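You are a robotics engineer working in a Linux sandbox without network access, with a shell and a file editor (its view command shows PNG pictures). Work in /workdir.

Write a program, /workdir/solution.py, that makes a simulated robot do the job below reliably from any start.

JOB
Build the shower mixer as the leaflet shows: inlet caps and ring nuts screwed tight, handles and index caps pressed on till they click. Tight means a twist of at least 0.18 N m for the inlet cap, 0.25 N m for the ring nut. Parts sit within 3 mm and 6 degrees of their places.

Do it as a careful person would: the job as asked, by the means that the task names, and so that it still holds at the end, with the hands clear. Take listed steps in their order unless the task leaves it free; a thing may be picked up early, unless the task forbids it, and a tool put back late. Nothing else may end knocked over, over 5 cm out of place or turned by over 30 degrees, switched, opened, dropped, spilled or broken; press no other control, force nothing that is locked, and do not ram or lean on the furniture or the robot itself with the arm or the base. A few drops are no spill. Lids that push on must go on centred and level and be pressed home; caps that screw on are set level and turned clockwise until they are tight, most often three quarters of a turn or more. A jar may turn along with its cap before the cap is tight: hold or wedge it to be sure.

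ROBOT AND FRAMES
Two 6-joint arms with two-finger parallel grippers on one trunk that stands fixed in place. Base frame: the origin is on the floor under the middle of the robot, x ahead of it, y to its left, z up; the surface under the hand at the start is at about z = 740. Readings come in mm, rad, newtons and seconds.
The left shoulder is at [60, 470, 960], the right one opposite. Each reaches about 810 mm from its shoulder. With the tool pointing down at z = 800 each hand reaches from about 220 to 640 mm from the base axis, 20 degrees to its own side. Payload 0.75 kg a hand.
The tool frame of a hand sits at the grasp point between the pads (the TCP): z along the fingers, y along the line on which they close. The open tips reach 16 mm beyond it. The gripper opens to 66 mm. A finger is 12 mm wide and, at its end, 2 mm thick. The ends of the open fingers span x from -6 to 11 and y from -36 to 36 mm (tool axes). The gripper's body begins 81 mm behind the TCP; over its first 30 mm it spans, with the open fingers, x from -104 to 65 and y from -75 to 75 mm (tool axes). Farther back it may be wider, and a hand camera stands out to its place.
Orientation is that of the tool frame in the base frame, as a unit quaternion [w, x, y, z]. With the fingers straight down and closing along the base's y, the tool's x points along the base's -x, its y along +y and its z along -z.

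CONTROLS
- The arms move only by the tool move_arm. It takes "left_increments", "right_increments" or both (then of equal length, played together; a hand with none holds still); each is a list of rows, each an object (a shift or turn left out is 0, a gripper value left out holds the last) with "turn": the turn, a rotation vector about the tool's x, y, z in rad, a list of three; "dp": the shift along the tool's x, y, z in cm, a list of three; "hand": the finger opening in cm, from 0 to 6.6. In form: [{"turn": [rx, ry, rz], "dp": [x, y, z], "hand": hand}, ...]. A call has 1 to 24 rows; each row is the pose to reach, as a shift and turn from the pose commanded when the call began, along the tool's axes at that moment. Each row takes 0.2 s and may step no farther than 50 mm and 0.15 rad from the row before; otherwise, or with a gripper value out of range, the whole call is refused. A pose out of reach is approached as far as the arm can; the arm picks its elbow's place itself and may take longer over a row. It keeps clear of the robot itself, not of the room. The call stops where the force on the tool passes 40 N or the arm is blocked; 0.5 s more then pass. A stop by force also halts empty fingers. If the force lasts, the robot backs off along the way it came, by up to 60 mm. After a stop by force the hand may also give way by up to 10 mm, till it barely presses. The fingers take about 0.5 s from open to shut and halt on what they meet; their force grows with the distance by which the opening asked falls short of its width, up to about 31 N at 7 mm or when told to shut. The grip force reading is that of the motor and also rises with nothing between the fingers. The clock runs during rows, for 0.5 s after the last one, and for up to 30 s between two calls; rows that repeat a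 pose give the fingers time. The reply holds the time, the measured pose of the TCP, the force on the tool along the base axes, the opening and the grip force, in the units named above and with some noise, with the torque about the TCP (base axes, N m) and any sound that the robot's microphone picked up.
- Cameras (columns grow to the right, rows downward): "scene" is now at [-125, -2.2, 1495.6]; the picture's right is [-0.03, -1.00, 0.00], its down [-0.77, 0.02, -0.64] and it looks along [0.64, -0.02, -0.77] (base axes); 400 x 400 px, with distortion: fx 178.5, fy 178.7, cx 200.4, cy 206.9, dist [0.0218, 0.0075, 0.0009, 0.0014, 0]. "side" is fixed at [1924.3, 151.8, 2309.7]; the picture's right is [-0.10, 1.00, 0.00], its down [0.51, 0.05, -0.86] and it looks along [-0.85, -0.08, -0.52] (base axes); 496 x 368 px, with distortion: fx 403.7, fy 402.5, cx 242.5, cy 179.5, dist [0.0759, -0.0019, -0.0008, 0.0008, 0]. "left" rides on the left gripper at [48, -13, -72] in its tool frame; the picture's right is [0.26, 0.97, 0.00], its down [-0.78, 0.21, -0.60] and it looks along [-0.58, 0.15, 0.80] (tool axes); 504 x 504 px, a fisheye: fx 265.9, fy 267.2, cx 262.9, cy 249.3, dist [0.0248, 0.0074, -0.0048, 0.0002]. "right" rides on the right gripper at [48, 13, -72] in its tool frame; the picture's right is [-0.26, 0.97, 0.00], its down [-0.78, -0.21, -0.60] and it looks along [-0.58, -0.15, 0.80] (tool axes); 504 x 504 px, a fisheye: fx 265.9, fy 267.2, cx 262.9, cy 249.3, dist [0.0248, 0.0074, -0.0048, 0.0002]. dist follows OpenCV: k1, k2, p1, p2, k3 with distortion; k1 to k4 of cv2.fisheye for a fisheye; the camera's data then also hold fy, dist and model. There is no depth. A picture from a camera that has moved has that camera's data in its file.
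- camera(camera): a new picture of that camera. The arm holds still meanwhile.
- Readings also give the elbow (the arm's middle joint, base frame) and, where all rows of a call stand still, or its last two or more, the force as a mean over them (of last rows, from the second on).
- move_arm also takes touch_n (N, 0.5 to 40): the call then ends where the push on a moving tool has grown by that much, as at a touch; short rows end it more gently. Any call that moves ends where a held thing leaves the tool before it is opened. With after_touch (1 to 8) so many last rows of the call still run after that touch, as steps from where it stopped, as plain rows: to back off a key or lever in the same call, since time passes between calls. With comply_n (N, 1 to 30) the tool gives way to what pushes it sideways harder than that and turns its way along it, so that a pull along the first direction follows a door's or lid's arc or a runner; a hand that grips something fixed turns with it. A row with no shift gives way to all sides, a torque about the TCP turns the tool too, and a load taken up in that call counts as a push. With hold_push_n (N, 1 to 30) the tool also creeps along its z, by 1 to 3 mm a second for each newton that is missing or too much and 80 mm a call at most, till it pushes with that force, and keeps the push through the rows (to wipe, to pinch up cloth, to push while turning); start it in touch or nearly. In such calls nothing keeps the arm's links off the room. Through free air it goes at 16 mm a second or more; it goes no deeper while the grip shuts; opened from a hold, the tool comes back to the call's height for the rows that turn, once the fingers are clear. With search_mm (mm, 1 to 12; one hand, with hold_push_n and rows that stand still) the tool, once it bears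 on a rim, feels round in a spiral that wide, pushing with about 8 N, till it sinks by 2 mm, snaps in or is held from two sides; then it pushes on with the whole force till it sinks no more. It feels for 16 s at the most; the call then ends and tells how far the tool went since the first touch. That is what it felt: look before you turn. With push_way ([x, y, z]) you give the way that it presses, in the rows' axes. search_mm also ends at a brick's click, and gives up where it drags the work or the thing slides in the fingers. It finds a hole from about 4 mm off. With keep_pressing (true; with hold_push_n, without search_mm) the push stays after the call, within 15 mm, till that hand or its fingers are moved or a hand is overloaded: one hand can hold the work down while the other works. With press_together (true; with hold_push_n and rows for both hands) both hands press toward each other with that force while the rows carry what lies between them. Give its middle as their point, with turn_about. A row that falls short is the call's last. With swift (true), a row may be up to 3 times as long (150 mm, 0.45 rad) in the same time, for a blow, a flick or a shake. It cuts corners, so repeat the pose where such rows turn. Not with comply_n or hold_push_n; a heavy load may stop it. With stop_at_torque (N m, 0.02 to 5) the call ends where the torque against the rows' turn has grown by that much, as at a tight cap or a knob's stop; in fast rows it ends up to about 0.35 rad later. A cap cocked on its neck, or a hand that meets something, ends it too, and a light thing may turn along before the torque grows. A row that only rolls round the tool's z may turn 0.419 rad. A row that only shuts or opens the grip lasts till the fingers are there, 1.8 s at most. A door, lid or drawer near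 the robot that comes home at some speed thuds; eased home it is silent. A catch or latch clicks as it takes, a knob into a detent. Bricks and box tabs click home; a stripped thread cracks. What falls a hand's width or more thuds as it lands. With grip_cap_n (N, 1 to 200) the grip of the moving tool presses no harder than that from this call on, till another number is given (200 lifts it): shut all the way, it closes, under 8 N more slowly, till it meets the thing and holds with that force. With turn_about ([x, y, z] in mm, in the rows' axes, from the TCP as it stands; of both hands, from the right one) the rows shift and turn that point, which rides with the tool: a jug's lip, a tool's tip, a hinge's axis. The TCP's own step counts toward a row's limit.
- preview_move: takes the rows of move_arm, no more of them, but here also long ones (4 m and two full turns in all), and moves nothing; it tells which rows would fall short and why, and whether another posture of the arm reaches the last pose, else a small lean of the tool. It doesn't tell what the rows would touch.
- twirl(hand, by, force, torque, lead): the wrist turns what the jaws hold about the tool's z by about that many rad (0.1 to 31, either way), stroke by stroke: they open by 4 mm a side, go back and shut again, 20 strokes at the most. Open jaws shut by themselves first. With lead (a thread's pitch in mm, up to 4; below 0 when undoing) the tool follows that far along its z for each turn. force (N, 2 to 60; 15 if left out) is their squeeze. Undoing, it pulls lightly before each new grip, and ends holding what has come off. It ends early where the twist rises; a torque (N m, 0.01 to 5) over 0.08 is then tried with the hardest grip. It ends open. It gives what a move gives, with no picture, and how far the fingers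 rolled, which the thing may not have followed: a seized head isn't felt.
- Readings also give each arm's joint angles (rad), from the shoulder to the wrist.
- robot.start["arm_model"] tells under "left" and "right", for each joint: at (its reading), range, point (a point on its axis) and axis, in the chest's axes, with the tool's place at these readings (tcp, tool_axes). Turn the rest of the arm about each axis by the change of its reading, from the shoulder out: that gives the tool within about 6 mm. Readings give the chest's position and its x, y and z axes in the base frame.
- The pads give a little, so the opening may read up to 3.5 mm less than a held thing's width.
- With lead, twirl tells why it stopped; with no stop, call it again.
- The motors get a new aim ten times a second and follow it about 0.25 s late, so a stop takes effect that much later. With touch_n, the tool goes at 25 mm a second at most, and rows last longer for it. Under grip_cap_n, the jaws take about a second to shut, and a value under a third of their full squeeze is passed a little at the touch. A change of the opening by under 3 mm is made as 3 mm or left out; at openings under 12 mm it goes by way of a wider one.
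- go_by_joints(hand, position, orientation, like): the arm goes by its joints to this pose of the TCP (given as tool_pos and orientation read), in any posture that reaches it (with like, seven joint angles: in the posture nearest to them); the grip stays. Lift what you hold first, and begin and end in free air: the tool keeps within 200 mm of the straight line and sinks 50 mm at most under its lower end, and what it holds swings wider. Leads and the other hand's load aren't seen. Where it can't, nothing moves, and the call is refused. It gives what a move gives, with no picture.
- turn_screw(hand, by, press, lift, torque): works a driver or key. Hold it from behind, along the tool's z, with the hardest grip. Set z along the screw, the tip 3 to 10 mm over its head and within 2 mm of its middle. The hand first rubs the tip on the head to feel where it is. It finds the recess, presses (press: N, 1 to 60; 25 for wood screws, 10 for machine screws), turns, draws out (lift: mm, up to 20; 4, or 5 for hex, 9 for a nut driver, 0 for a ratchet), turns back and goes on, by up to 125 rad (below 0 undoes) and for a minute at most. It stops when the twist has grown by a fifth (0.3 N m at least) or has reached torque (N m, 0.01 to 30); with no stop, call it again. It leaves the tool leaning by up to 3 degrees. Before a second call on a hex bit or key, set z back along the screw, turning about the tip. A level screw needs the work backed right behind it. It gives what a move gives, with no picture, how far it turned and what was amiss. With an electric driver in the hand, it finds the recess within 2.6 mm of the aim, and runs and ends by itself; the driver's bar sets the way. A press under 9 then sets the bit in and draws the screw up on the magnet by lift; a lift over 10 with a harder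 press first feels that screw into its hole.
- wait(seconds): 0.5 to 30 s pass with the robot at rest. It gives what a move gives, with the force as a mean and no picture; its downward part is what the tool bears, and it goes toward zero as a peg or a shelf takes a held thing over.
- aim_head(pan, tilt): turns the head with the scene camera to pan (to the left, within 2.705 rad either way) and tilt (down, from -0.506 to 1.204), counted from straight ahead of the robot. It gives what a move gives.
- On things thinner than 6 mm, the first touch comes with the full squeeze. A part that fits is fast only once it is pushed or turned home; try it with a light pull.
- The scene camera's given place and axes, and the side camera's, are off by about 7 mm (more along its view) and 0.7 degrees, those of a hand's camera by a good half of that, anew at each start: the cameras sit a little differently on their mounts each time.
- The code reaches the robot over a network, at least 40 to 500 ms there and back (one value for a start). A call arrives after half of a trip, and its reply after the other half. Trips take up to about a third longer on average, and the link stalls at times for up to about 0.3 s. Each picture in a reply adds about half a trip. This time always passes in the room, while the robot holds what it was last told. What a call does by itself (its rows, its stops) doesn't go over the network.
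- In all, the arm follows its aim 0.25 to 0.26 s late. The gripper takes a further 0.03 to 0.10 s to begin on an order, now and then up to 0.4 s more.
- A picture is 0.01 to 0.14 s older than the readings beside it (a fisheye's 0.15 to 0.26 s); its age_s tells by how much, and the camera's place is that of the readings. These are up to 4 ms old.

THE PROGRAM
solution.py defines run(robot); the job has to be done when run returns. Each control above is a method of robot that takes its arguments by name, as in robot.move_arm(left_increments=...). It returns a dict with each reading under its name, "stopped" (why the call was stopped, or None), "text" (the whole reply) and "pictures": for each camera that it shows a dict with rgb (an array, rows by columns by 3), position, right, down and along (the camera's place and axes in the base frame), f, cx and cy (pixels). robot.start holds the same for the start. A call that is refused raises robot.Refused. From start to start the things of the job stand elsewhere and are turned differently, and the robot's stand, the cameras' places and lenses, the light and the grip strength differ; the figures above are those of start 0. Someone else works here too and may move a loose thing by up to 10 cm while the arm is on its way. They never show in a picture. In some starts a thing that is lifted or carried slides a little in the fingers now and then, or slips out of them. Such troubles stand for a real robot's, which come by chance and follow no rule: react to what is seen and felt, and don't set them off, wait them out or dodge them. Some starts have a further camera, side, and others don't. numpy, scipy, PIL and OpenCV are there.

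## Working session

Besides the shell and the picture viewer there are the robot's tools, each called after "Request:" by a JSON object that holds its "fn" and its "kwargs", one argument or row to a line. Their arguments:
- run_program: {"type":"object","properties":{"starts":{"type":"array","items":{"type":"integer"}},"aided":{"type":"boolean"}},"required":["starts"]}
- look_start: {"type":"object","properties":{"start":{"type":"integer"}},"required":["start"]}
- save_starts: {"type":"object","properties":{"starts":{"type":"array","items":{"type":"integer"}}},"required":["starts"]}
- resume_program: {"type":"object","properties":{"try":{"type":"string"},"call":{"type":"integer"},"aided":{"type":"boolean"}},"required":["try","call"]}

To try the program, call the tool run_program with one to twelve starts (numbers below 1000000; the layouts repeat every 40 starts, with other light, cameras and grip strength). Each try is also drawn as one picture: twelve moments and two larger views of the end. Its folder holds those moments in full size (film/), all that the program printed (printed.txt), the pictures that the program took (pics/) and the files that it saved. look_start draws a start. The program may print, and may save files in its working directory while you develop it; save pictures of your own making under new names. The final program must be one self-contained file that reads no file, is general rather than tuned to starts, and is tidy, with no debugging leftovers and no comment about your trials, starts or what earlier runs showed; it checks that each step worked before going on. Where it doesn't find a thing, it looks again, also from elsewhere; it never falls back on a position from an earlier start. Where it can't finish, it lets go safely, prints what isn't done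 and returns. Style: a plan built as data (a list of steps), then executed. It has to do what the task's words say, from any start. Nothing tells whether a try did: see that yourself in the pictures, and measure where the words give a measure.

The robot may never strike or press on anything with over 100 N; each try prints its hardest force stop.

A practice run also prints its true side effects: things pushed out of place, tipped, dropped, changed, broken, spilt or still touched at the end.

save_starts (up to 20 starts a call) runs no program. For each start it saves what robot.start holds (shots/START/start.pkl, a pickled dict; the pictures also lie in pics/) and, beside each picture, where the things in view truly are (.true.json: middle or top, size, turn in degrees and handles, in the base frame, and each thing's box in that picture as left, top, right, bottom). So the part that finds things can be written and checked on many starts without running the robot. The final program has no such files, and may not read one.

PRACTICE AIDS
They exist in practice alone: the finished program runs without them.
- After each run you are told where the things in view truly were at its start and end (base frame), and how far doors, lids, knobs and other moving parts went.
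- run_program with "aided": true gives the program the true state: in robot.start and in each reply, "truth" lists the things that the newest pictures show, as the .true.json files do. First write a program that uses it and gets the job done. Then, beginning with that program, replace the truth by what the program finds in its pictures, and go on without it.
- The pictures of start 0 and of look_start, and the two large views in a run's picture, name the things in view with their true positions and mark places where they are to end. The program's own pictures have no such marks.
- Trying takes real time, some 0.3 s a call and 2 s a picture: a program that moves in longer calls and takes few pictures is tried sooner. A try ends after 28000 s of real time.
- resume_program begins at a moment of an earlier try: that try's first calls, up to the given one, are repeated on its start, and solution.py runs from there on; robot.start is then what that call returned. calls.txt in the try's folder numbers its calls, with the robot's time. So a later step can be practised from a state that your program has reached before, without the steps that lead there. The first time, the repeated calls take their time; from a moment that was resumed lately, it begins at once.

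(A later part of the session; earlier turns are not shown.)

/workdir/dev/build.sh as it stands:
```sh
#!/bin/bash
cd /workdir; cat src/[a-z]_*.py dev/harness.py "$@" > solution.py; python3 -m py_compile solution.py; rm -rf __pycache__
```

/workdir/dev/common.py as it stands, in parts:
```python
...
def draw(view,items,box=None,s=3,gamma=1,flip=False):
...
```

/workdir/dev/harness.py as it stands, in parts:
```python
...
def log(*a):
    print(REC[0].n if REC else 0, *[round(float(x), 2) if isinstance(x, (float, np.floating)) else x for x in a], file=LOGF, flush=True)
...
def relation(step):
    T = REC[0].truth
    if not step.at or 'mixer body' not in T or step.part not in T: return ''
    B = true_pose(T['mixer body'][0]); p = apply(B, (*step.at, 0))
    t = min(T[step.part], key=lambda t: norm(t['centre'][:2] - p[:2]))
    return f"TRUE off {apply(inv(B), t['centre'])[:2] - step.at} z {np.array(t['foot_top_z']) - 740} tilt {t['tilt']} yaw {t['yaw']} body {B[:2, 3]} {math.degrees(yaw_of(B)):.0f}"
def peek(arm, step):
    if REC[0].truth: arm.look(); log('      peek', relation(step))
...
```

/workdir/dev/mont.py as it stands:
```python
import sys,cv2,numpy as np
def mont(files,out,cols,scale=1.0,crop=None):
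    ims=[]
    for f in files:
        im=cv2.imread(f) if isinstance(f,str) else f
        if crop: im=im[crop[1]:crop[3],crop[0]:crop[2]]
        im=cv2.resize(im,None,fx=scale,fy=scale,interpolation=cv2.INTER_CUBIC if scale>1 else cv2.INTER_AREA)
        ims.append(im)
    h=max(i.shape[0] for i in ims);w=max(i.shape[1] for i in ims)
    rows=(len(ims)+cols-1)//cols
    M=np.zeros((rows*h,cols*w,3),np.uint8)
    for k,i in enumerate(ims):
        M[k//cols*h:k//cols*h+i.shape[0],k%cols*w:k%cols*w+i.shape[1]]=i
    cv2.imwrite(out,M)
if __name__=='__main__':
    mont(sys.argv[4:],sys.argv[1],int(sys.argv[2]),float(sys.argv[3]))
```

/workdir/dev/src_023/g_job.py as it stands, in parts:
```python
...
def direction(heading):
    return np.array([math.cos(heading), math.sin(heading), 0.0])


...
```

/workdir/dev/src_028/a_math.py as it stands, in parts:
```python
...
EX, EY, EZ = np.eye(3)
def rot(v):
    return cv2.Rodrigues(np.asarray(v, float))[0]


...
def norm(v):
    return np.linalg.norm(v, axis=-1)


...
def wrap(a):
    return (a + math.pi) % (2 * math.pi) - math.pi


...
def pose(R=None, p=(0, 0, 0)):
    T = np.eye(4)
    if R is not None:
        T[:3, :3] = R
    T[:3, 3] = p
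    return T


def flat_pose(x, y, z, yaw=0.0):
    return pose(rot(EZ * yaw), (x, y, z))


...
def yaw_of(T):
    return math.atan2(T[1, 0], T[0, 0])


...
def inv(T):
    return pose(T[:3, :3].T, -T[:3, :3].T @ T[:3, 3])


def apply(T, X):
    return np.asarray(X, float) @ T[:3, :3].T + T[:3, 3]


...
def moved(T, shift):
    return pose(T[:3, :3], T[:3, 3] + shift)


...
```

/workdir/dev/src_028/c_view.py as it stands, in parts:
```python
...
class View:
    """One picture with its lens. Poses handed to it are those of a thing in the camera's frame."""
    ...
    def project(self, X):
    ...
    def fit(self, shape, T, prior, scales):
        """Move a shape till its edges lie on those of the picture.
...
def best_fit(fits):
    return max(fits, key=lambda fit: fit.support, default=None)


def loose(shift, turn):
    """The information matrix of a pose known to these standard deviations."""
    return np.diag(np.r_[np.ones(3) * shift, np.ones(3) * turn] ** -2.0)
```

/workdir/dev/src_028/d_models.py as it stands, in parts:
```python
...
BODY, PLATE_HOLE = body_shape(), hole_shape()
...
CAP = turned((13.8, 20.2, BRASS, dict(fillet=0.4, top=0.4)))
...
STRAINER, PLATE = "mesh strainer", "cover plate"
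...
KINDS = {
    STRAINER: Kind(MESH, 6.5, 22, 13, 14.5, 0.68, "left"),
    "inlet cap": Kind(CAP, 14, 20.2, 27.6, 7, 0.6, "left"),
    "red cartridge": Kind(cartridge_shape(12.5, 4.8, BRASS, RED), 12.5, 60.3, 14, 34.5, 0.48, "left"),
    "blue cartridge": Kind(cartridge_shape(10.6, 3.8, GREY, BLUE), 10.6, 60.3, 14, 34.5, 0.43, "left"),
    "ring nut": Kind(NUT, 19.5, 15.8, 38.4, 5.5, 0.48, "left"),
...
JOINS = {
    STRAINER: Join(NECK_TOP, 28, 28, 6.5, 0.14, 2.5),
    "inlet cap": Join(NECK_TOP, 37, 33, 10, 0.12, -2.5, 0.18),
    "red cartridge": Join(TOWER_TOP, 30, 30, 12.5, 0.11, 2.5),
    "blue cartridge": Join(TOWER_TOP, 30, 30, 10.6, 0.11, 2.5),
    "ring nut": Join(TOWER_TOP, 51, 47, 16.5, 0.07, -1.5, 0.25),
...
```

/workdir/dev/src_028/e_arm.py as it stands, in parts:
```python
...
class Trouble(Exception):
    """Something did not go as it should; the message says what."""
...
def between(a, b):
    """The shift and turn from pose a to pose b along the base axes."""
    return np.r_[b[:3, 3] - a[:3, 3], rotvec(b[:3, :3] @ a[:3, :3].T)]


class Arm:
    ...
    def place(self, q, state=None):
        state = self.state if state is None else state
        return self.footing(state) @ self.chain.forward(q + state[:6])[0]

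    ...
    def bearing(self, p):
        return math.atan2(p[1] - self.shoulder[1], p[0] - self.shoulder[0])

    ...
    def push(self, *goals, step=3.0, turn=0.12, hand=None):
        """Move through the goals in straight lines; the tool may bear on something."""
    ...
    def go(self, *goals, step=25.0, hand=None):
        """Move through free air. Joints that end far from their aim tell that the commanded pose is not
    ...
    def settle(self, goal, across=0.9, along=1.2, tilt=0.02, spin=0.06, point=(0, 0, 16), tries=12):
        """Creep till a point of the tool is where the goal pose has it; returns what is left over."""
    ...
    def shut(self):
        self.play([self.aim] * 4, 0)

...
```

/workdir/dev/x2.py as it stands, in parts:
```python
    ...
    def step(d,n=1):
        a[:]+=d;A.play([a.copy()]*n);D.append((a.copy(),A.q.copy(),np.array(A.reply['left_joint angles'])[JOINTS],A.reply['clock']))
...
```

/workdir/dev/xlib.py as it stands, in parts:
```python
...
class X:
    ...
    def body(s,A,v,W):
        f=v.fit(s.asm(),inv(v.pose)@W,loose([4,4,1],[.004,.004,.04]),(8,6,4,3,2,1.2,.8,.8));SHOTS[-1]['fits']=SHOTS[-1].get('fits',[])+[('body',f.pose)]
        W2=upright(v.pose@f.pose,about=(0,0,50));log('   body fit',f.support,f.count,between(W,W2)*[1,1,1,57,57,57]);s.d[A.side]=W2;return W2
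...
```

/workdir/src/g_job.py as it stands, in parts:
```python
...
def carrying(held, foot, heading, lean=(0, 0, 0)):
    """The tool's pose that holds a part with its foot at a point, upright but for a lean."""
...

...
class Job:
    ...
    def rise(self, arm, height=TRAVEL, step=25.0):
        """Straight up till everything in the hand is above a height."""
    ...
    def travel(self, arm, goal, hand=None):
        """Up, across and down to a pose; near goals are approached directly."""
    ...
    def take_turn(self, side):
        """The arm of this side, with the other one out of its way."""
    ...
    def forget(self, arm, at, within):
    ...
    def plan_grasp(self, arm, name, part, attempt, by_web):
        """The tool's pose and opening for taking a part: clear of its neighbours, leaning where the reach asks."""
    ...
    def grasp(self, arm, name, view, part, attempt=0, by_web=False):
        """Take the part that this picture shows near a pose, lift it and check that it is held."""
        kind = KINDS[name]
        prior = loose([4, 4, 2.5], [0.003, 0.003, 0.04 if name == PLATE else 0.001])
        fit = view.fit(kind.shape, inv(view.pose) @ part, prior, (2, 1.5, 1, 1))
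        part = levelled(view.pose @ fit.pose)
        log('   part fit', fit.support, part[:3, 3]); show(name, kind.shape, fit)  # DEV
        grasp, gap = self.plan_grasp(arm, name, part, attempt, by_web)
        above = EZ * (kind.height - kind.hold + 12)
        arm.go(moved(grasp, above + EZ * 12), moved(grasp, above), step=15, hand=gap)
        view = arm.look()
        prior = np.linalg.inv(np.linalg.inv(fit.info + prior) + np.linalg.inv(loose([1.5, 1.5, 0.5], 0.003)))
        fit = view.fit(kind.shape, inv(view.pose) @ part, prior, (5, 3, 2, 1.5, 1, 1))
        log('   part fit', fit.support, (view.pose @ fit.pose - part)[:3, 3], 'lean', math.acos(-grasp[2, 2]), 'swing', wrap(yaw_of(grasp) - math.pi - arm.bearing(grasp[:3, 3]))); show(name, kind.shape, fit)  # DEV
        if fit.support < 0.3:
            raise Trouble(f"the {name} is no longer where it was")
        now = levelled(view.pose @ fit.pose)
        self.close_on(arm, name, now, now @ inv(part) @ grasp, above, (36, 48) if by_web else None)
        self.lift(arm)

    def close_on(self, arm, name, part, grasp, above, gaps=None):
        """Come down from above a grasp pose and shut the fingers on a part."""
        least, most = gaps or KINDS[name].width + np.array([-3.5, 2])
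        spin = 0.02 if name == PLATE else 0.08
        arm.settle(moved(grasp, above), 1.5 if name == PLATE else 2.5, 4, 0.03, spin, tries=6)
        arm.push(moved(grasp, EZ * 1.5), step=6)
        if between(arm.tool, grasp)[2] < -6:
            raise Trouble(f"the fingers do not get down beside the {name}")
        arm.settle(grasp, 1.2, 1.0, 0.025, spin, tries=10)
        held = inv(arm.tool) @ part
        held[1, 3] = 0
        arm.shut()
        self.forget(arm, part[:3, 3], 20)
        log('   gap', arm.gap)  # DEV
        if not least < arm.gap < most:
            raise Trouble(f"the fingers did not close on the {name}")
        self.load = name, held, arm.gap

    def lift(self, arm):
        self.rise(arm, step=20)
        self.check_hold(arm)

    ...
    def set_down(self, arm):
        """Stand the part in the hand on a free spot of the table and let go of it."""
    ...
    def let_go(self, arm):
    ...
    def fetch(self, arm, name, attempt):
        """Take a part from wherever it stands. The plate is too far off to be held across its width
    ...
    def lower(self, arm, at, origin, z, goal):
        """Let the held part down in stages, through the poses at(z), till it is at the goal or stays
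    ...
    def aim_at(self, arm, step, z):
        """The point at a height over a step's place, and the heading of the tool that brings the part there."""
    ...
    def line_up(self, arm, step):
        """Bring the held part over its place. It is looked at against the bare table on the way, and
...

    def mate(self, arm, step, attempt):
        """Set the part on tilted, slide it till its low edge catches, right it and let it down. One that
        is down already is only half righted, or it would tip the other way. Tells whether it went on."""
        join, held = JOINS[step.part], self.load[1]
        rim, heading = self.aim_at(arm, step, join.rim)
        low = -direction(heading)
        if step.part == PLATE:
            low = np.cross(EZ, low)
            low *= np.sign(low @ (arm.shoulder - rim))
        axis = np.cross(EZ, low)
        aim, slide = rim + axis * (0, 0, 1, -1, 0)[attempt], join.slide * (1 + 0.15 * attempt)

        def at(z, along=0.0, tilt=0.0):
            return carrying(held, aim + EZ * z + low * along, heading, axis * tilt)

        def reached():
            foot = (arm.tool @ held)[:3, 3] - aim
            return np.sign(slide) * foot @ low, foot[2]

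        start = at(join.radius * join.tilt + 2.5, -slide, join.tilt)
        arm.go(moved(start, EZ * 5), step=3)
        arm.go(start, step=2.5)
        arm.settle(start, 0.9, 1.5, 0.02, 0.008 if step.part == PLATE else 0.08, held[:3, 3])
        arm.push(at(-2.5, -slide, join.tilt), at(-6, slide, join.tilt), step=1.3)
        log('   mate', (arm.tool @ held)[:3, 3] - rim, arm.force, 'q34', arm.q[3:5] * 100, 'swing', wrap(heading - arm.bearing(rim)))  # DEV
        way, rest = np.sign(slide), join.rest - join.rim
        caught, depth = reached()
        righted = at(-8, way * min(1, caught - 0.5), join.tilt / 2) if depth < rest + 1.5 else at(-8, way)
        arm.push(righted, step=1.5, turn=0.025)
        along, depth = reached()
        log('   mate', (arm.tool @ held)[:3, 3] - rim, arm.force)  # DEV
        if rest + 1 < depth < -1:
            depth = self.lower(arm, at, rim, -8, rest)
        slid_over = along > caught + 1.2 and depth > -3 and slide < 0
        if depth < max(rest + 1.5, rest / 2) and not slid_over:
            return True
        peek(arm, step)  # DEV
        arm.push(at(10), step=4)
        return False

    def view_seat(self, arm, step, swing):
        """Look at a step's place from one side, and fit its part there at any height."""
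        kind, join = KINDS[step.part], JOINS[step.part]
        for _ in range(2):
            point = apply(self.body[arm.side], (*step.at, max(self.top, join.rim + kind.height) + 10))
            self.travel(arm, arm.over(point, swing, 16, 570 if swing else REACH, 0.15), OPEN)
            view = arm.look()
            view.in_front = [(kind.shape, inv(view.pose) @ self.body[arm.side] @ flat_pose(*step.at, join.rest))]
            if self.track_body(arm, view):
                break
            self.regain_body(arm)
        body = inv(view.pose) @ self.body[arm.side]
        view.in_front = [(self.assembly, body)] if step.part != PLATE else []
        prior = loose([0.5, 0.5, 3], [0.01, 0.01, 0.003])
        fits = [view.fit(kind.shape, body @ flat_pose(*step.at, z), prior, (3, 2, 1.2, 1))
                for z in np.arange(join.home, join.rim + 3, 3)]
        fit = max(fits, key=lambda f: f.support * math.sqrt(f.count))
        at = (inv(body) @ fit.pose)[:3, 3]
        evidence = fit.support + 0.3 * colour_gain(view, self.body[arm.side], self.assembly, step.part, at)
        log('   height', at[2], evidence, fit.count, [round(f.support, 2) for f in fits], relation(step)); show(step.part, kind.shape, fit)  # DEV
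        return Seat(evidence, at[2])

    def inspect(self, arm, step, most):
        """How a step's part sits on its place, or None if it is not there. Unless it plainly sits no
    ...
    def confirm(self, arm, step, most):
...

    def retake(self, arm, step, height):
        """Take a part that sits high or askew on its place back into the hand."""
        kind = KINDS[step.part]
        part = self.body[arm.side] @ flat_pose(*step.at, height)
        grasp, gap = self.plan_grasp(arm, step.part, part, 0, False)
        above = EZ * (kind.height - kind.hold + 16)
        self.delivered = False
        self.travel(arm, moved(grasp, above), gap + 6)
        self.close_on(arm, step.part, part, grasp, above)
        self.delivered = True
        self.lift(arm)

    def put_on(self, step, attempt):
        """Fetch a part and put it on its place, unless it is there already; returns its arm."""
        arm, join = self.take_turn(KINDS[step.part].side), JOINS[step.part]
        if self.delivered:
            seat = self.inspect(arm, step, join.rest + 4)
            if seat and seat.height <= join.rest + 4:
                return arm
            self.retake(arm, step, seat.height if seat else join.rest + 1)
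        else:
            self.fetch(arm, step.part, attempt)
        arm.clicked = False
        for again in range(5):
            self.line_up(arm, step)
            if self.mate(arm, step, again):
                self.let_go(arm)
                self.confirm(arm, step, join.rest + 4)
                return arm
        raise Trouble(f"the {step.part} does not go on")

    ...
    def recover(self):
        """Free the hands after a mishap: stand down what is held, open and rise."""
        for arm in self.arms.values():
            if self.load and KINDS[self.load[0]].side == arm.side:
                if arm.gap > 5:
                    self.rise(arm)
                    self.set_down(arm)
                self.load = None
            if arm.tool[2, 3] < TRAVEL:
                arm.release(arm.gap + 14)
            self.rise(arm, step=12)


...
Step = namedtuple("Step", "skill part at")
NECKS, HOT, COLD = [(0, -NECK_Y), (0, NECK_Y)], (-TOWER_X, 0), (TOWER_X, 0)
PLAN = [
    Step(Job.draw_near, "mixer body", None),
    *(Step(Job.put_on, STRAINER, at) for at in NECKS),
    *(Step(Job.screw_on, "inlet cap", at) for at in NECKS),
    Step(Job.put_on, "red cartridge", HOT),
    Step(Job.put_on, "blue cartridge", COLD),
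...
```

```bash
cd /workdir; sed -n 100,134p src/f_search.py; ls runs/028_start239/pics | grep png | sed -n 25,70p | tr '\n' ' '; python3 - <<'E'
import cv2,numpy as np,glob,os
F=sorted(glob.glob('runs/028_start239/pics/*_left.png'),key=lambda f:int(os.path.basename(f).split('_')[0]))
F=[f for f in F if 150<int(os.path.basename(f).split('_')[0])<420][:24]
ims=[]
for f in F:
    im=cv2.imread(f)[110:330,160:370].copy()
    cv2.putText(im,os.path.basename(f)[:3],(5,20),0,0.7,(0,255,255),2);ims.append(im)
cv2.imwrite('dev/m.png',np.vstack([np.hstack(ims[k:k+6]) for k in range(0,24,6)]))
E
```

```text
        inside, seen = lookup(view, view.tints, uv, colour)
        inside = np.maximum(inside, lookup(view, view.tints, uv, GLARE)[0] * (colour == BRASS))
        outside, also = lookup(view, view.tints, at(pairs[1, coloured]), colour)
        both = seen & also
        score = (score + ((inside - outside) * both).sum(1) / np.maximum(both.sum(1), 0.6 * len(colour))) / 2
    elif grey.any():
        score = score * lookup(view, view.tints, at(pairs[0, grey]), GREY)[0].mean(1)
    return score


Sighting = namedtuple("Sighting", "score name pose")
TILE = square_grid(*[np.arange(-29, 30, 2.0)] * 2)


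def sweep(view, shape, poses):
    """Where a shape matches best on the tiles round these poses, as (score, pose), best first."""
    found = []
    for T in poses:
        shifts = TILE[np.argsort(-scan(view, shape, T, TILE, 24))[:60]]
        score = scan(view, shape, T, shifts)
        while score.max() > 0.3:
            best = shifts[score.argmax()]
            found.append((score.max(), moved(T, best)))
            score[norm(shifts - best) < 12] = 0
    return sorted(found, key=lambda pair: -pair[0])


def refits(view, shape, T, offsets, turn):
    """Fits of a shape that may have been shifted by these offsets and turned by up to an angle."""
    tiles = [moved(T, shift) @ flat_pose(0, 0, 0, yaw)
             for shift in square_grid(offsets, offsets) for yaw in np.arange(-turn, turn + 0.01, 0.04)]
    return [view.fit(shape, inv(view.pose) @ guess, loose([4, 4, 2], [0.004, 0.004, 0.04]), (5, 4, 3, 2, 1.2, 0.8, 0.8))
            for _, guess in sweep(view, shape, tiles)[:6]]


075_left.png 077_left.png 080_left.png 086_left.png 088_left.png 091_left.png 093_left.png 1001_right.png 1003_right.png 1006_right.png 1014_right.png 1016_right.png 1018_right.png 1020_right.png 1031_right.png 1040_right.png 105_left.png 107_left.png 110_left.png 118_left.png 120_left.png 122_left.png 125_left.png 137_left.png 140_left.png 142_left.png 146_left.png 149_left.png 151_left.png 153_left.png 164_left.png 267_left.png 269_left.png 272_left.png 279_left.png 281_left.png 283_left.png 285_left.png 295_left.png 297_left.png 299_left.png 305_left.png 307_left.png 309_left.png 319_left.png 321_left.png Traceback (most recent call last):
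  File "<stdin>", line 8, in <module>
    return _nx.concatenate(arrs, 1, dtype=dtype, casting=casting)
           ~~~~~~~~~~~~~~~^^^^^^^^^^^^^^^^^^^^^^^^^^^^^^^^^^^^^^^
ValueError: need at least one array to concatenate
```

View /workdir/dev/m.png

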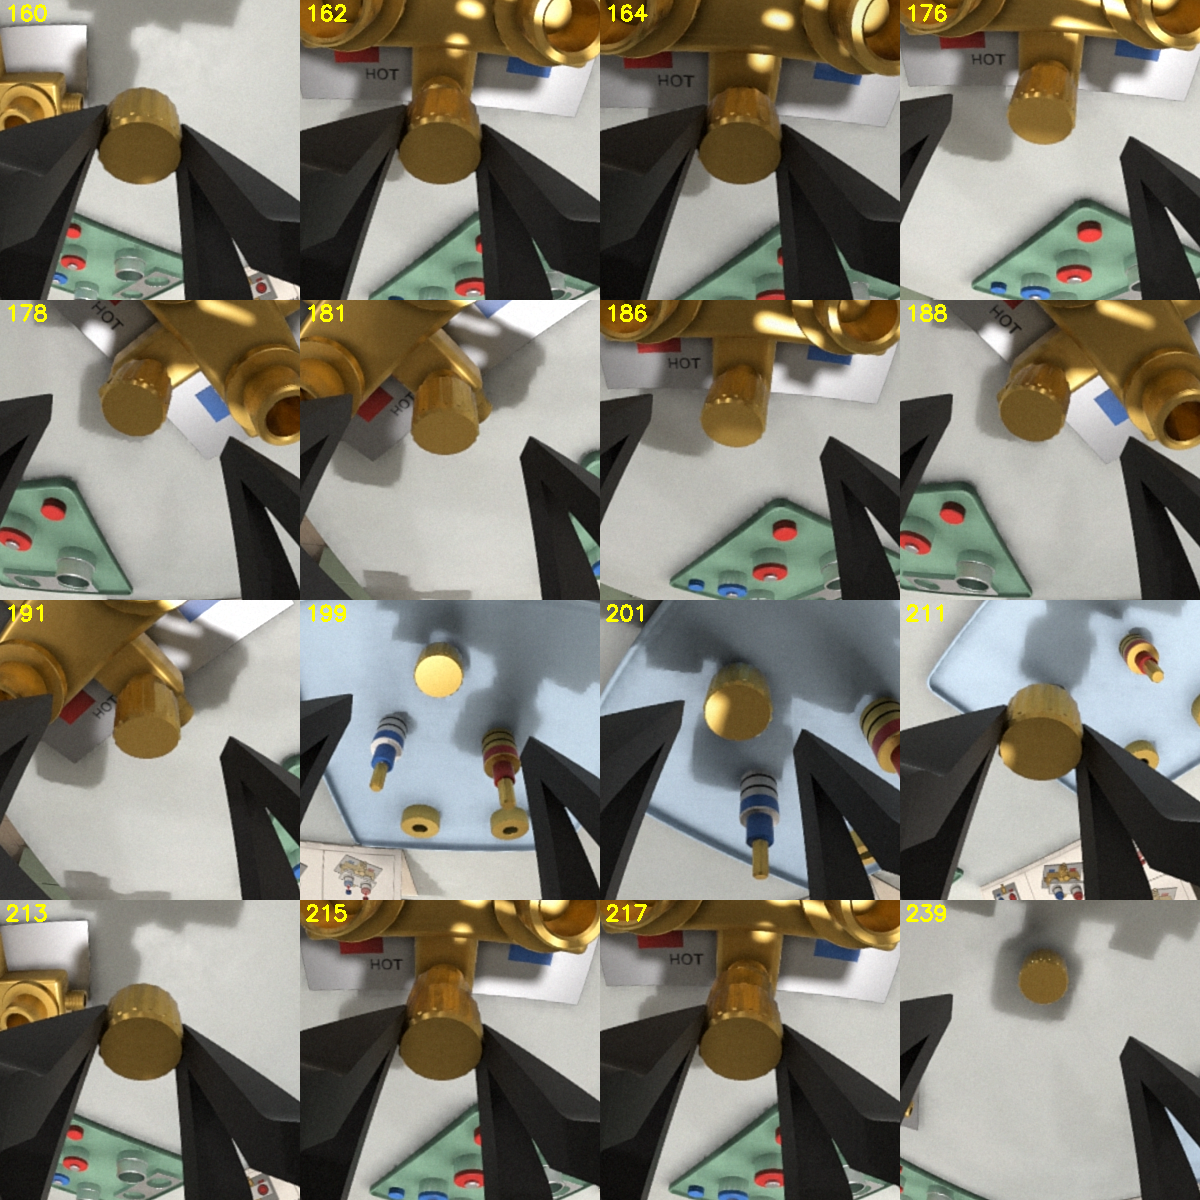

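```bash
cd /workdir/dev; cat > t_seat.py <<'E'
from common import *
def load(run,n):
    f=f'/workdir/runs/{run}/pics/{n:03d}_left'
    p=json.load(open(f+'.json'));p['rgb']=cv2.imread(f+'.png')[...,::-1].copy();return p
ims=[]
run=sys.argv[1]; bx,by,yaw=map(float,sys.argv[2].split(','))
p0=load(run,0); 
for n in map(int,sys.argv[3:]):
    v=View(load(run,n)); v.pose=v.given
    best=None
    for dx in range(-24,25,8):
      for dy in range(-24,25,8):
        for dyaw in(-.2,0,.2):
          T=flat_pose(bx+dx,by+dy,740,np.radians(yaw)+dyaw)
          f=v.fit(BODY,inv(v.pose)@T,loose(8,0.06),(10,8,6,4,3,2,1.2,.8,.8))
          if best is None or f.support*f.count**.5>best.support*best.count**.5:best=f
    B=best.pose; out=[]
    at=min(NECKS,key=lambda a:norm(v.project(apply(B,(*a,50)))-(263,230)))
    v.in_front=[(BODY,B)]
    fits=[v.fit(CAP,B@flat_pose(*at,z),loose([.5,.5,3],[.01,.01,.003]),(3,2,1.2,1)) for z in np.arange(33,43.2,3)]
    free=best_fit(v.fit(CAP,B@flat_pose(at[0]+dx,at[1]+dy,38),loose([3,3,1],[.1,.1,.003]),(3,2,1.2,1)) for dx in(-3,0,3) for dy in (-3,0,3))
    R=inv(B)@free.pose
    print(n,'body',round(best.support,2),(v.pose@B)[:3,3],np.degrees(yaw_of(v.pose@B)).round(),[(round(f.support,2),round((inv(B)@f.pose)[2,3],1)) for f in fits],'free',round(free.support,2),R[:3,3]-(*at,0),np.degrees(R[:2,2]))
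    ims.append(draw(v,[(BODY,B),(CAP,B@flat_pose(*at,37))],(180,90,350,260),2.4))
mont(ims,'m.png',3)
E
python3 t_seat.py 028_start211 302,2,35 176 178 181 186 188 191; python3 t_seat.py 028_start239 295,2,-144 295 297 299 | cut -c1-300; python3 t_seat.py 028_start211 302,2,35 176 178 181 186 188 191 >/dev/null
```

```text
176 body 0.49 [295.25   4.48 744.  ] 42.0 [(0.11, np.float64(33.7)), (0.15, np.float64(40.1)), (0.16, np.float64(41.7)), (0.16, np.float64(42.6))] free 0.73 [-1.46 -2.75 38.62] [-4.72 -1.93]
178 body 0.55 [294.75   2.63 743.25] 42.0 [(0.07, np.float64(35.0)), (0.11, np.float64(38.7)), (0.11, np.float64(39.5)), (0.09, np.float64(42.2))] free 0.54 [-0.26 -2.87 37.78] [-6.12 -5.63]
181 body 0.42 [297.16   6.08 745.35] 42.0 [(0.12, np.float64(30.1)), (0.15, np.float64(33.9)), (0.35, np.float64(42.0)), (0.34, np.float64(42.2))] free 0.68 [-3.   -2.97 37.82] [ 2.43 -3.  ]
186 body 0.51 [295.14   4.82 744.02] 42.0 [(0.16, np.float64(35.7)), (0.12, np.float64(38.7)), (0.41, np.float64(42.3)), (0.4, np.float64(42.6))] free 0.72 [-1.41 -2.95 38.5 ] [-4.05 -1.9 ]
188 body 0.54 [294.96   2.71 743.12] 42.0 [(0.07, np.float64(35.0)), (0.11, np.float64(38.8)), (0.11, np.float64(39.9)), (0.12, np.float64(41.0))] free 0.55 [-0.12 -2.89 37.69] [-6.29 -5.76]
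191 body 0.42 [297.52   5.99 745.47] 42.0 [(0.21, np.float64(28.8)), (0.16, np.float64(33.4)), (0.36, np.float64(41.9)), (0.36, np.float64(42.0))] free 0.67 [-2.67 -2.84 38.08] [ 2.06 -2.87]
295 body 0.41 [292.99  20.01 746.83] -141.0 [(0.06, np.float64(33.0)), (0.11, np.float64(38.7)), (0.14, np.float64(41.1)), (0.15, np.float64(42.6))] free 0.7 [ 1.62  3.58 38.56] [6.57 1.28]
297 body 0.45 [286.89  17.74 746.39] -141.0 [(0.07, np.float64(33.1)), (0.11, np.float64(38.9)), (0.11, np.float64(39.6)), (0.11, np.float64(40.7))] free 0.48 [ 0.71  3.05 38.21] [8.76 7.11]
299 body 0.35 [299.11  16.43 747.81] -141.0 [(0.19, np.float64(29.0)), (0.25, np.float64(38.5)), (0.32, np.float64(42.8)), (0.32, np.float64(43.0))] free 0.62 [ 2.69  3.55 37.82] [1.43 2.21]
```

View /workdir/dev/m.png

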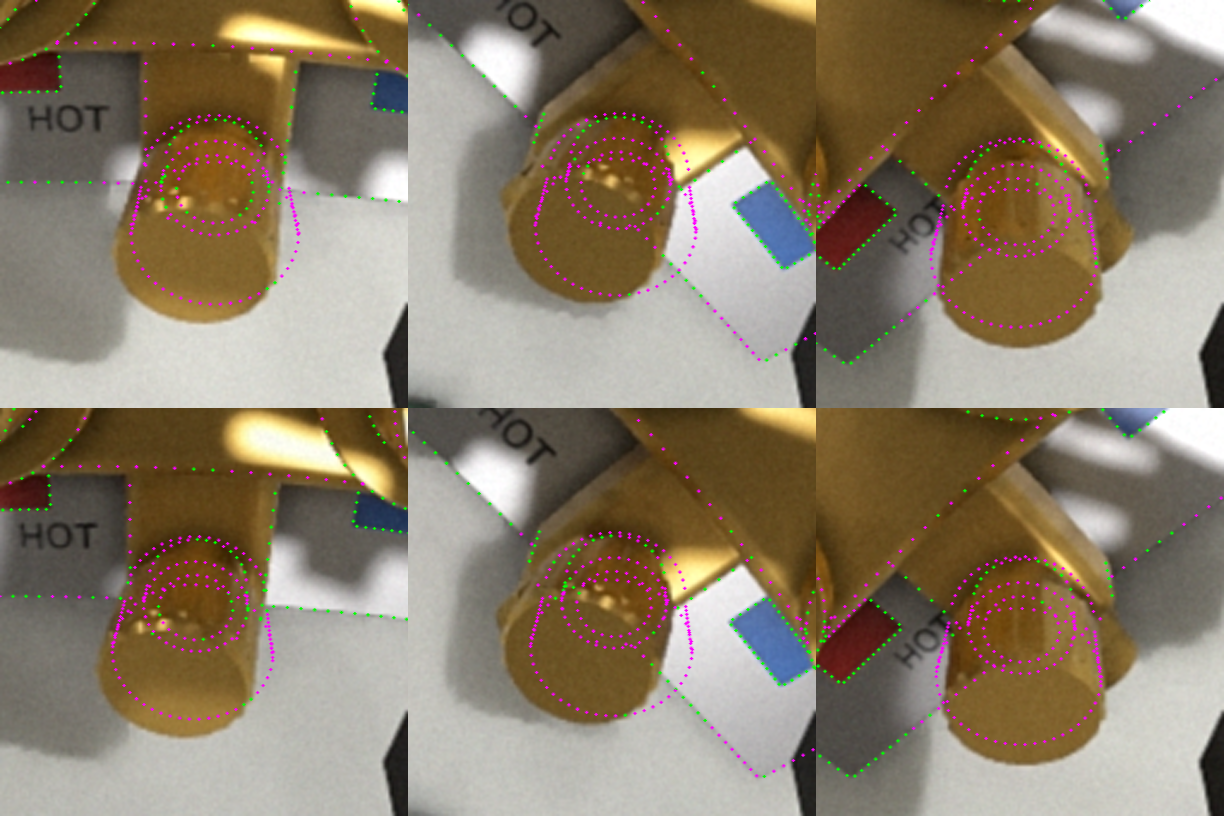

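```bash
cd /workdir; python3 - <<'E'
import re
p='src/g_job.py';s=open(p).read()
old=s[s.index('    def close_on(self'):s.index('    def lift(self')]
new='''    def straddle(self, arm, name, grasp, above):
        """Come down from above a grasp pose till the open fingers stand beside the part."""
        spin = 0.02 if name == PLATE else 0.08
        arm.settle(moved(grasp, above), 1.5 if name == PLATE else 2.5, 4, 0.03, spin, tries=6)
        arm.push(moved(grasp, EZ * 1.5), step=6)
        log('   straddle', between(arm.tool, grasp)[:3], arm.force)  # DEV
        if between(arm.tool, grasp)[2] < -6:
            raise Trouble(f"the fingers do not get down beside the {name}")
        arm.settle(grasp, 1.2, 1.0, 0.025, spin, tries=10)

    def close_on(self, arm, name, part, gaps=None):
        least, most = gaps or KINDS[name].width + np.array([-3.5, 2])
        held = inv(arm.tool) @ part
        held[1, 3] = 0
        arm.shut()
        self.forget(arm, part[:3, 3], 20)
        log('   gap', arm.gap)  # DEV
        if not least < arm.gap < most:
            raise Trouble(f"the fingers did not close on the {name}")
        self.load = name, held, arm.gap

'''
s=s.replace(old,new)
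s=s.replace('''        self.close_on(arm, name, now, now @ inv(part) @ grasp, above, (36, 48) if by_web else None)
''','''        self.straddle(arm, name, now @ inv(part) @ grasp, above)
        self.close_on(arm, name, now, (36, 48) if by_web else None)
''')
old=s[s.index('    def mate(self'):s.index('    def view_seat(self')]
new='''    def mate(self, arm, step, attempt):
        """Set the part on tilted, slide it till its low edge catches, right it and let it down; tells
        whether it went on. One that is down already is only half righted, or it would tip the other way.
        A shallow socket would climb off under a push from the side, and is left to right itself."""
        join, held = JOINS[step.part], self.load[1]
        rim, heading = self.aim_at(arm, step, join.rim)
        low = -direction(heading)
        if step.part == PLATE:
            low = np.cross(EZ, low)
            low *= np.sign(low @ (arm.shoulder - rim))
        axis = np.cross(EZ, low)
        aim, slide = rim + axis * (0, 0, 1, -1, 0)[attempt], join.slide * (1 + 0.15 * attempt)
        way, rest = np.sign(slide), join.rest - join.rim
        shallow = rest > -3.5

        def at(z, along=0.0, tilt=0.0):
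            return carrying(held, aim + EZ * z + low * along, heading, axis * tilt)

        def foot():
            return (arm.tool @ held)[:3, 3] - aim

        start = at(join.radius * join.tilt + 2.5, -slide, join.tilt)
        arm.go(moved(start, EZ * 5), step=3)
        arm.go(start, step=2.5)
        arm.settle(start, 0.9, 1.5, 0.02, 0.008 if step.part == PLATE else 0.08, held[:3, 3])
        arm.push(at(-2.5, -slide, join.tilt), at(-6, slide / 2 if shallow else slide, join.tilt), step=1.3)
        log('   mate', (arm.tool @ held)[:3, 3] - rim, arm.force, 'q34', arm.q[3:5] * 100, 'swing', wrap(heading - arm.bearing(rim)))  # DEV
        caught, depth = way * foot() @ low, foot()[2]
        if not shallow:
            righted = at(-8, way * min(1, caught - 0.5), join.tilt / 2) if depth < rest + 1.5 else at(-8, way)
            arm.push(righted, step=1.5, turn=0.025)
            depth = self.lower(arm, at, rim, -8, rest) if rest + 1 < foot()[2] < -1 else foot()[2]
        log('   mate', (arm.tool @ held)[:3, 3] - rim, arm.force)  # DEV
        if depth < (-0.5 if shallow else max(rest + 1.5, rest / 2)):
            return True
        peek(arm, step)  # DEV
        arm.push(at(10), step=4)
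        return False

'''
s=s.replace(old,new)
old=s[s.index('    def retake(self'):s.index('        arm.clicked = False\n')]
new='''    def pinch(self, arm, step, height, side):
        """Shut the fingers, from one of several sides, on a part that sits high or askew on its place.
        If they find nothing there, the part has to be looked for elsewhere."""
        kind = KINDS[step.part]
        part = self.body[arm.side] @ flat_pose(*step.at, height)
        grasp, gap = self.plan_grasp(arm, step.part, part, side, False)
        above = EZ * (kind.height - kind.hold + 16)
        self.travel(arm, moved(grasp, above), gap + 12)
        self.straddle(arm, step.part, grasp, above)
        self.delivered = False
        self.close_on(arm, step.part, part)
        self.delivered = True

    def put_on(self, step, attempt):
        """Fetch a part and put it on its place, unless it is there already; returns its arm. One that sits
        badly is taken off again, but a thread may have caught, so such a part is first pinched straight."""
        arm, join = self.take_turn(KINDS[step.part].side), JOINS[step.part]
        if self.delivered:
            seat = self.inspect(arm, step, join.rest + 4)
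            if seat and seat.height <= join.rest + 4:
                return arm
            if join.twist and attempt < 3:
                for side in (1, 2):
                    self.pinch(arm, step, join.rest + 1, side)
                    self.let_go(arm)
                self.confirm(arm, step, join.rest + 4)
                return arm
            self.pinch(arm, step, seat.height if seat else join.rest + 1, attempt - 1)
            self.lift(arm)
        else:
            self.fetch(arm, step.part, attempt)
'''
s=s.replace(old,new)
s=s.replace('''                if arm.gap > 5:
                    self.rise(arm)
                    self.set_down(arm)
                self.load = None
''','''                with suppress(Trouble):
                    if arm.gap > 5:
                        self.rise(arm)
                        self.set_down(arm)
                self.load = None
''')
open(p,'w').write(s)
E
cat > dev/loop.py <<'E'


def bad_mate(self, arm, step, side):
    join, held = JOINS[step.part], self.load[1]
    rim, heading = self.aim_at(arm, step, join.rim)
    low = -direction(heading); axis = np.cross(EZ, low)
    def at(z, along=0.0, tilt=0.0): return carrying(held, rim + EZ * z + low * along + axis * side, heading, axis * tilt)
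    start = at(3, -3.6)
    arm.go(moved(at(3), EZ * 5), step=3); arm.go(start, step=2.5)
    arm.settle(start, 0.6, 1.5, 0.02, 0.08, held[:3, 3])
    arm.push(at(-1.5, -3.6), step=1.3)
def take_off(self, arm, st):
    self.pinch(arm, st, 37.5, 0)
    P, T = self.body[arm.side] @ flat_pose(*st.at, 0), arm.tool
    arm.push(*(moved(P @ pose(rot(EZ * a)) @ inv(P) @ T, EZ * a * 2) for a in (0.3, 0.6, 0.9, 1.2)))
    self.lift(arm)
def cap_loop(self, step, attempt):
    arm = self.take_turn('left'); steps = [Step(None, 'inlet cap', at) for at in NECKS]
    self.fetch(arm, 'inlet cap', 0)
    for k in range(N_LOOP):
        st = steps[k % 2]; bad = k % 5 == 4
        try:
            self.line_up(arm, st)
            ok = bad_mate(self, arm, st, (0, 1.5, -1.5)[k // 5 % 3]) if bad else self.mate(arm, st, 0)
            if ok is False: log('RESULT refused'); continue
            self.let_go(arm)
            seat = self.view_seat(arm, st, 0)
            log('RESULT', 'bad' if bad else 'B', k % 2, 'seat %.2f %.1f' % seat, relation(st))
            if bad:
                self.put_on(st, 1); log('RESULT fixed', relation(st))
            take_off(self, arm, st)
        except Trouble as t:
            log('TROUBLE', t, relation(st)); self.recover()
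            if self.delivered:
                if self.inspect(arm, st, 41) is None: self.fetch(arm, 'inlet cap', 1)
                else: take_off(self, arm, st)
            else: self.fetch(arm, 'inlet cap', 1)
N_LOOP = 16
PLAN[3:] = [Step(cap_loop, 'inlet cap', None)]
_carry_out = carry_out
def carry_out(job, step, mishaps):
    if step.skill is not cap_loop: return _carry_out(job, step, mishaps)
    step.skill(job, step, 0); return True
E
dev/build.sh dev/loop.py
```

```text
(no output)
```

Request:
{"fn": "run_program", "kwargs": {
  "starts": [57,211,54,63],
  "aided": true
}}

```text
start 57: the program ran to its end; ended at 1010 s after 553 calls; force stops 0; side effects: none; picture: runs/031_start57/film.png
truly, at the start (base frame, mm): mixer body middle [534.0, -2.0, 769.0], turned 145.0 degrees; mesh strainer middle [462.0, 428.0, 755.0], turned -94.0 degrees; red cartridge middle [502.0, 359.0, 774.0], turned 139.0 degrees; chrome sleeve middle [557.0, -194.0, 762.0], turned -92.0 degrees; mesh strainer middle [458.0, 373.0, 755.0], turned -94.0 degrees; blue cartridge middle [553.0, 342.0, 774.0], turned -18.0 degrees; chrome sleeve middle [552.0, -358.0, 762.0], turned -92.0 degrees; cover plate middle [637.0, -278.0, 749.0], turned -92.0 degrees; inlet cap middle [454.0, 318.0, 754.0], turned -94.0 degrees; ring nut middle [619.0, 376.0, 752.0], turned -94.0 degrees; red handle middle [479.0, -233.0, 759.0], turned -92.0 degrees; red index cap middle [452.0, -175.0, 749.0], turned -92.0 degrees; inlet cap middle [449.0, 256.0, 754.0], turned -94.0 degrees; ring nut middle [612.0, 286.0, 752.0], turned -94.0 degrees; blue handle middle [476.0, -313.0, 759.0], turned -92.0 degrees; blue index cap middle [446.0, -370.0, 749.0], turned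 -92.0 degrees
truly, at the end (base frame, mm): mixer body middle [302.0, 35.0, 769.0], turned 150.0 degrees; mesh strainer middle [279.0, -5.0, 779.0], turned -146.0 degrees; red cartridge middle [502.0, 359.0, 774.0], turned 139.0 degrees; chrome sleeve middle [557.0, -194.0, 762.0], turned -92.0 degrees; mesh strainer middle [325.0, 77.0, 779.0], turned -135.0 degrees; blue cartridge middle [553.0, 342.0, 774.0], turned -18.0 degrees; chrome sleeve middle [552.0, -358.0, 762.0], turned -92.0 degrees; cover plate middle [637.0, -278.0, 749.0], turned -92.0 degrees; inlet cap middle [184.0, -34.0, 754.0], turned 176.0 degrees; ring nut middle [619.0, 376.0, 752.0], turned -94.0 degrees; red handle middle [479.0, -233.0, 759.0], turned -92.0 degrees; red index cap middle [452.0, -175.0, 749.0], turned -92.0 degrees; inlet cap middle [449.0, 256.0, 754.0], turned -94.0 degrees; ring nut middle [612.0, 286.0, 752.0], turned -94.0 degrees; blue handle middle [476.0, -313.0, 759.0], turned -92.0 degrees; blue index cap middle [446.0, -370.0, 749.0], turned -92.0 degrees
The mixer is built.

start 211: the program ran to its end; ended at 948 s after 588 calls; force stops 0; side effects: none; picture: runs/031_start211/film.png
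truly, at the start (base frame, mm): mixer body middle [549.0, 86.0, 769.0], turned 50.0 degrees; red cartridge middle [575.0, 398.0, 774.0], turned -38.0 degrees; chrome sleeve middle [577.0, -124.0, 762.0], turned -82.0 degrees; blue cartridge middle [563.0, 321.0, 774.0], turned -112.0 degrees; chrome sleeve middle [600.0, -287.0, 762.0], turned -82.0 degrees; cover plate middle [671.0, -194.0, 749.0], turned -82.0 degrees; inlet cap middle [515.0, 355.0, 754.0], turned -90.0 degrees; ring nut middle [675.0, 425.0, 752.0], turned -90.0 degrees; red handle middle [507.0, -177.0, 759.0], turned -82.0 degrees; red index cap middle [471.0, -123.0, 749.0], turned -82.0 degrees; inlet cap middle [515.0, 293.0, 754.0], turned -90.0 degrees; ring nut middle [675.0, 335.0, 752.0], turned -90.0 degrees; blue handle middle [518.0, -256.0, 759.0], turned -82.0 degrees; blue index cap middle [499.0, -317.0, 749.0], turned -82.0 degrees; trim tray middle [584.0, -206.0, 746.0], turned -82.0 degrees
truly, at the end (base frame, mm): mixer body middle [294.0, 19.0, 769.0], turned 37.0 degrees; mesh strainer middle [321.0, -19.0, 779.0], turned -137.0 degrees; red cartridge middle [575.0, 398.0, 774.0], turned -38.0 degrees; chrome sleeve middle [577.0, -124.0, 762.0], turned -82.0 degrees; mesh strainer middle [265.0, 56.0, 779.0], turned -153.0 degrees; blue cartridge middle [563.0, 321.0, 774.0], turned -112.0 degrees; chrome sleeve middle [600.0, -287.0, 762.0], turned -82.0 degrees; cover plate middle [671.0, -194.0, 749.0], turned -82.0 degrees; inlet cap middle [515.0, 355.0, 754.0], turned -90.0 degrees; ring nut middle [675.0, 425.0, 752.0], turned -90.0 degrees; red handle middle [507.0, -177.0, 759.0], turned -82.0 degrees; inlet cap middle [266.0, 57.0, 788.0], turned 142.0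 degrees; ring nut middle [675.0, 335.0, 752.0], turned -90.0 degrees; blue handle middle [518.0, -256.0, 759.0], turned -82.0 degrees; blue index cap middle [499.0, -317.0, 749.0], turned -82.0 degrees; cartridge tray middle [600.0, 380.0, 746.0], turned -90.0 degrees
The mixer is built.

start 54: the program ran to its end; ended at 930 s after 519 calls; force stops 0; side effects: none; picture: runs/031_start54/film.png
truly, at the start (base frame, mm): mixer body middle [502.0, 30.0, 769.0], turned 100.0 degrees; mesh strainer middle [458.0, 396.0, 755.0], turned -92.0 degrees; red cartridge middle [536.0, 353.0, 774.0], turned -92.0 degrees; chrome sleeve middle [546.0, -193.0, 762.0], turned -92.0 degrees; mesh strainer middle [456.0, 341.0, 755.0], turned -92.0 degrees; blue cartridge middle [566.0, 306.0, 774.0], turned 154.0 degrees; chrome sleeve middle [540.0, -356.0, 762.0], turned -92.0 degrees; cover plate middle [626.0, -278.0, 749.0], turned -92.0 degrees; inlet cap middle [454.0, 286.0, 754.0], turned -92.0 degrees; ring nut middle [616.0, 350.0, 752.0], turned -92.0 degrees; red handle middle [467.0, -232.0, 759.0], turned -92.0 degrees; red index cap middle [442.0, -173.0, 749.0], turned -92.0 degrees; inlet cap middle [451.0, 224.0, 754.0], turned -92.0 degrees; ring nut middle [613.0, 260.0, 752.0], turned -92.0 degrees; blue handle middle [465.0, -312.0, 759.0], turned -92.0 degrees; blue index cap middle [434.0, -369.0, 749.0], turned -92.0 degrees
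truly, at the end (base frame, mm): mixer body middle [297.0, 18.0, 769.0], turned 160.0 degrees; mesh strainer middle [281.0, -26.0, 780.0], turned -144.0 degrees; red cartridge middle [536.0, 353.0, 774.0], turned -92.0 degrees; chrome sleeve middle [546.0, -193.0, 762.0], turned -92.0 degrees; mesh strainer middle [313.0, 62.0, 779.0], turned -134.0 degrees; blue cartridge middle [566.0, 306.0, 774.0], turned 154.0 degrees; chrome sleeve middle [540.0, -356.0, 762.0], turned -92.0 degrees; cover plate middle [626.0, -278.0, 749.0], turned -92.0 degrees; inlet cap middle [282.0, -20.0, 789.0], turned -124.0 degrees; ring nut middle [616.0, 350.0, 752.0], turned -92.0 degrees; red handle middle [467.0, -232.0, 759.0], turned -92.0 degrees; red index cap middle [442.0, -173.0, 749.0], turned -92.0 degrees; inlet cap middle [451.0, 224.0, 754.0], turned -92.0 degrees; ring nut middle [613.0, 260.0, 752.0], turned -92.0 degrees; blue handle middle [465.0, -312.0, 759.0], turned -92.0 degrees; blue index cap middle [434.0, -369.0, 749.0], turned -92.0 degrees
The mixer is built.

start 63: the program ran to its end; ended at 913 s after 535 calls; force stops 0; side effects: none; picture: runs/031_start63/film.png
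truly, at the start (base frame, mm): mixer body middle [545.0, 27.0, 769.0], turned 35.0 degrees; mesh strainer middle [465.0, 415.0, 755.0], turned -90.0 degrees; red cartridge middle [499.0, 366.0, 774.0], turned 78.0 degrees; chrome sleeve middle [554.0, -186.0, 762.0], turned -93.0 degrees; mesh strainer middle [465.0, 360.0, 755.0], turned -90.0 degrees; blue cartridge middle [530.0, 311.0, 774.0], turned 68.0 degrees; chrome sleeve middle [545.0, -350.0, 762.0], turned -93.0 degrees; cover plate middle [632.0, -272.0, 749.0], turned -93.0 degrees; inlet cap middle [465.0, 305.0, 754.0], turned -90.0 degrees; ring nut middle [625.0, 375.0, 752.0], turned -90.0 degrees; red handle middle [474.0, -224.0, 759.0], turned -93.0 degrees; red index cap middle [450.0, -165.0, 749.0], turned -93.0 degrees; inlet cap middle [465.0, 243.0, 754.0], turned -90.0 degrees; ring nut middle [625.0, 285.0, 752.0], turned -90.0 degrees; blue handle middle [470.0, -304.0, 759.0], turned -93.0 degrees; blue index cap middle [439.0, -360.0, 749.0], turned -93.0 degrees
truly, at the end (base frame, mm): mixer body middle [293.0, 23.0, 769.0], turned 28.0 degrees; mesh strainer middle [271.0, 64.0, 779.0], turned -141.0 degrees; red cartridge middle [499.0, 366.0, 774.0], turned 78.0 degrees; chrome sleeve middle [554.0, -186.0, 762.0], turned -93.0 degrees; mesh strainer middle [315.0, -18.0, 779.0], turned -140.0 degrees; blue cartridge middle [530.0, 311.0, 774.0], turned 68.0 degrees; chrome sleeve middle [545.0, -350.0, 762.0], turned -93.0 degrees; cover plate middle [632.0, -272.0, 749.0], turned -93.0 degrees; inlet cap middle [271.0, 65.0, 788.0], turned -145.0 degrees; ring nut middle [625.0, 375.0, 752.0], turned -90.0 degrees; red handle middle [474.0, -224.0, 759.0], turned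 -93.0 degrees; red index cap middle [450.0, -165.0, 749.0], turned -93.0 degrees; inlet cap middle [465.0, 243.0, 754.0], turned -90.0 degrees; ring nut middle [625.0, 285.0, 752.0], turned -90.0 degrees; blue handle middle [470.0, -304.0, 759.0], turned -93.0 degrees; blue index cap middle [439.0, -360.0, 749.0], turned -93.0 degrees
The mixer is built.
```

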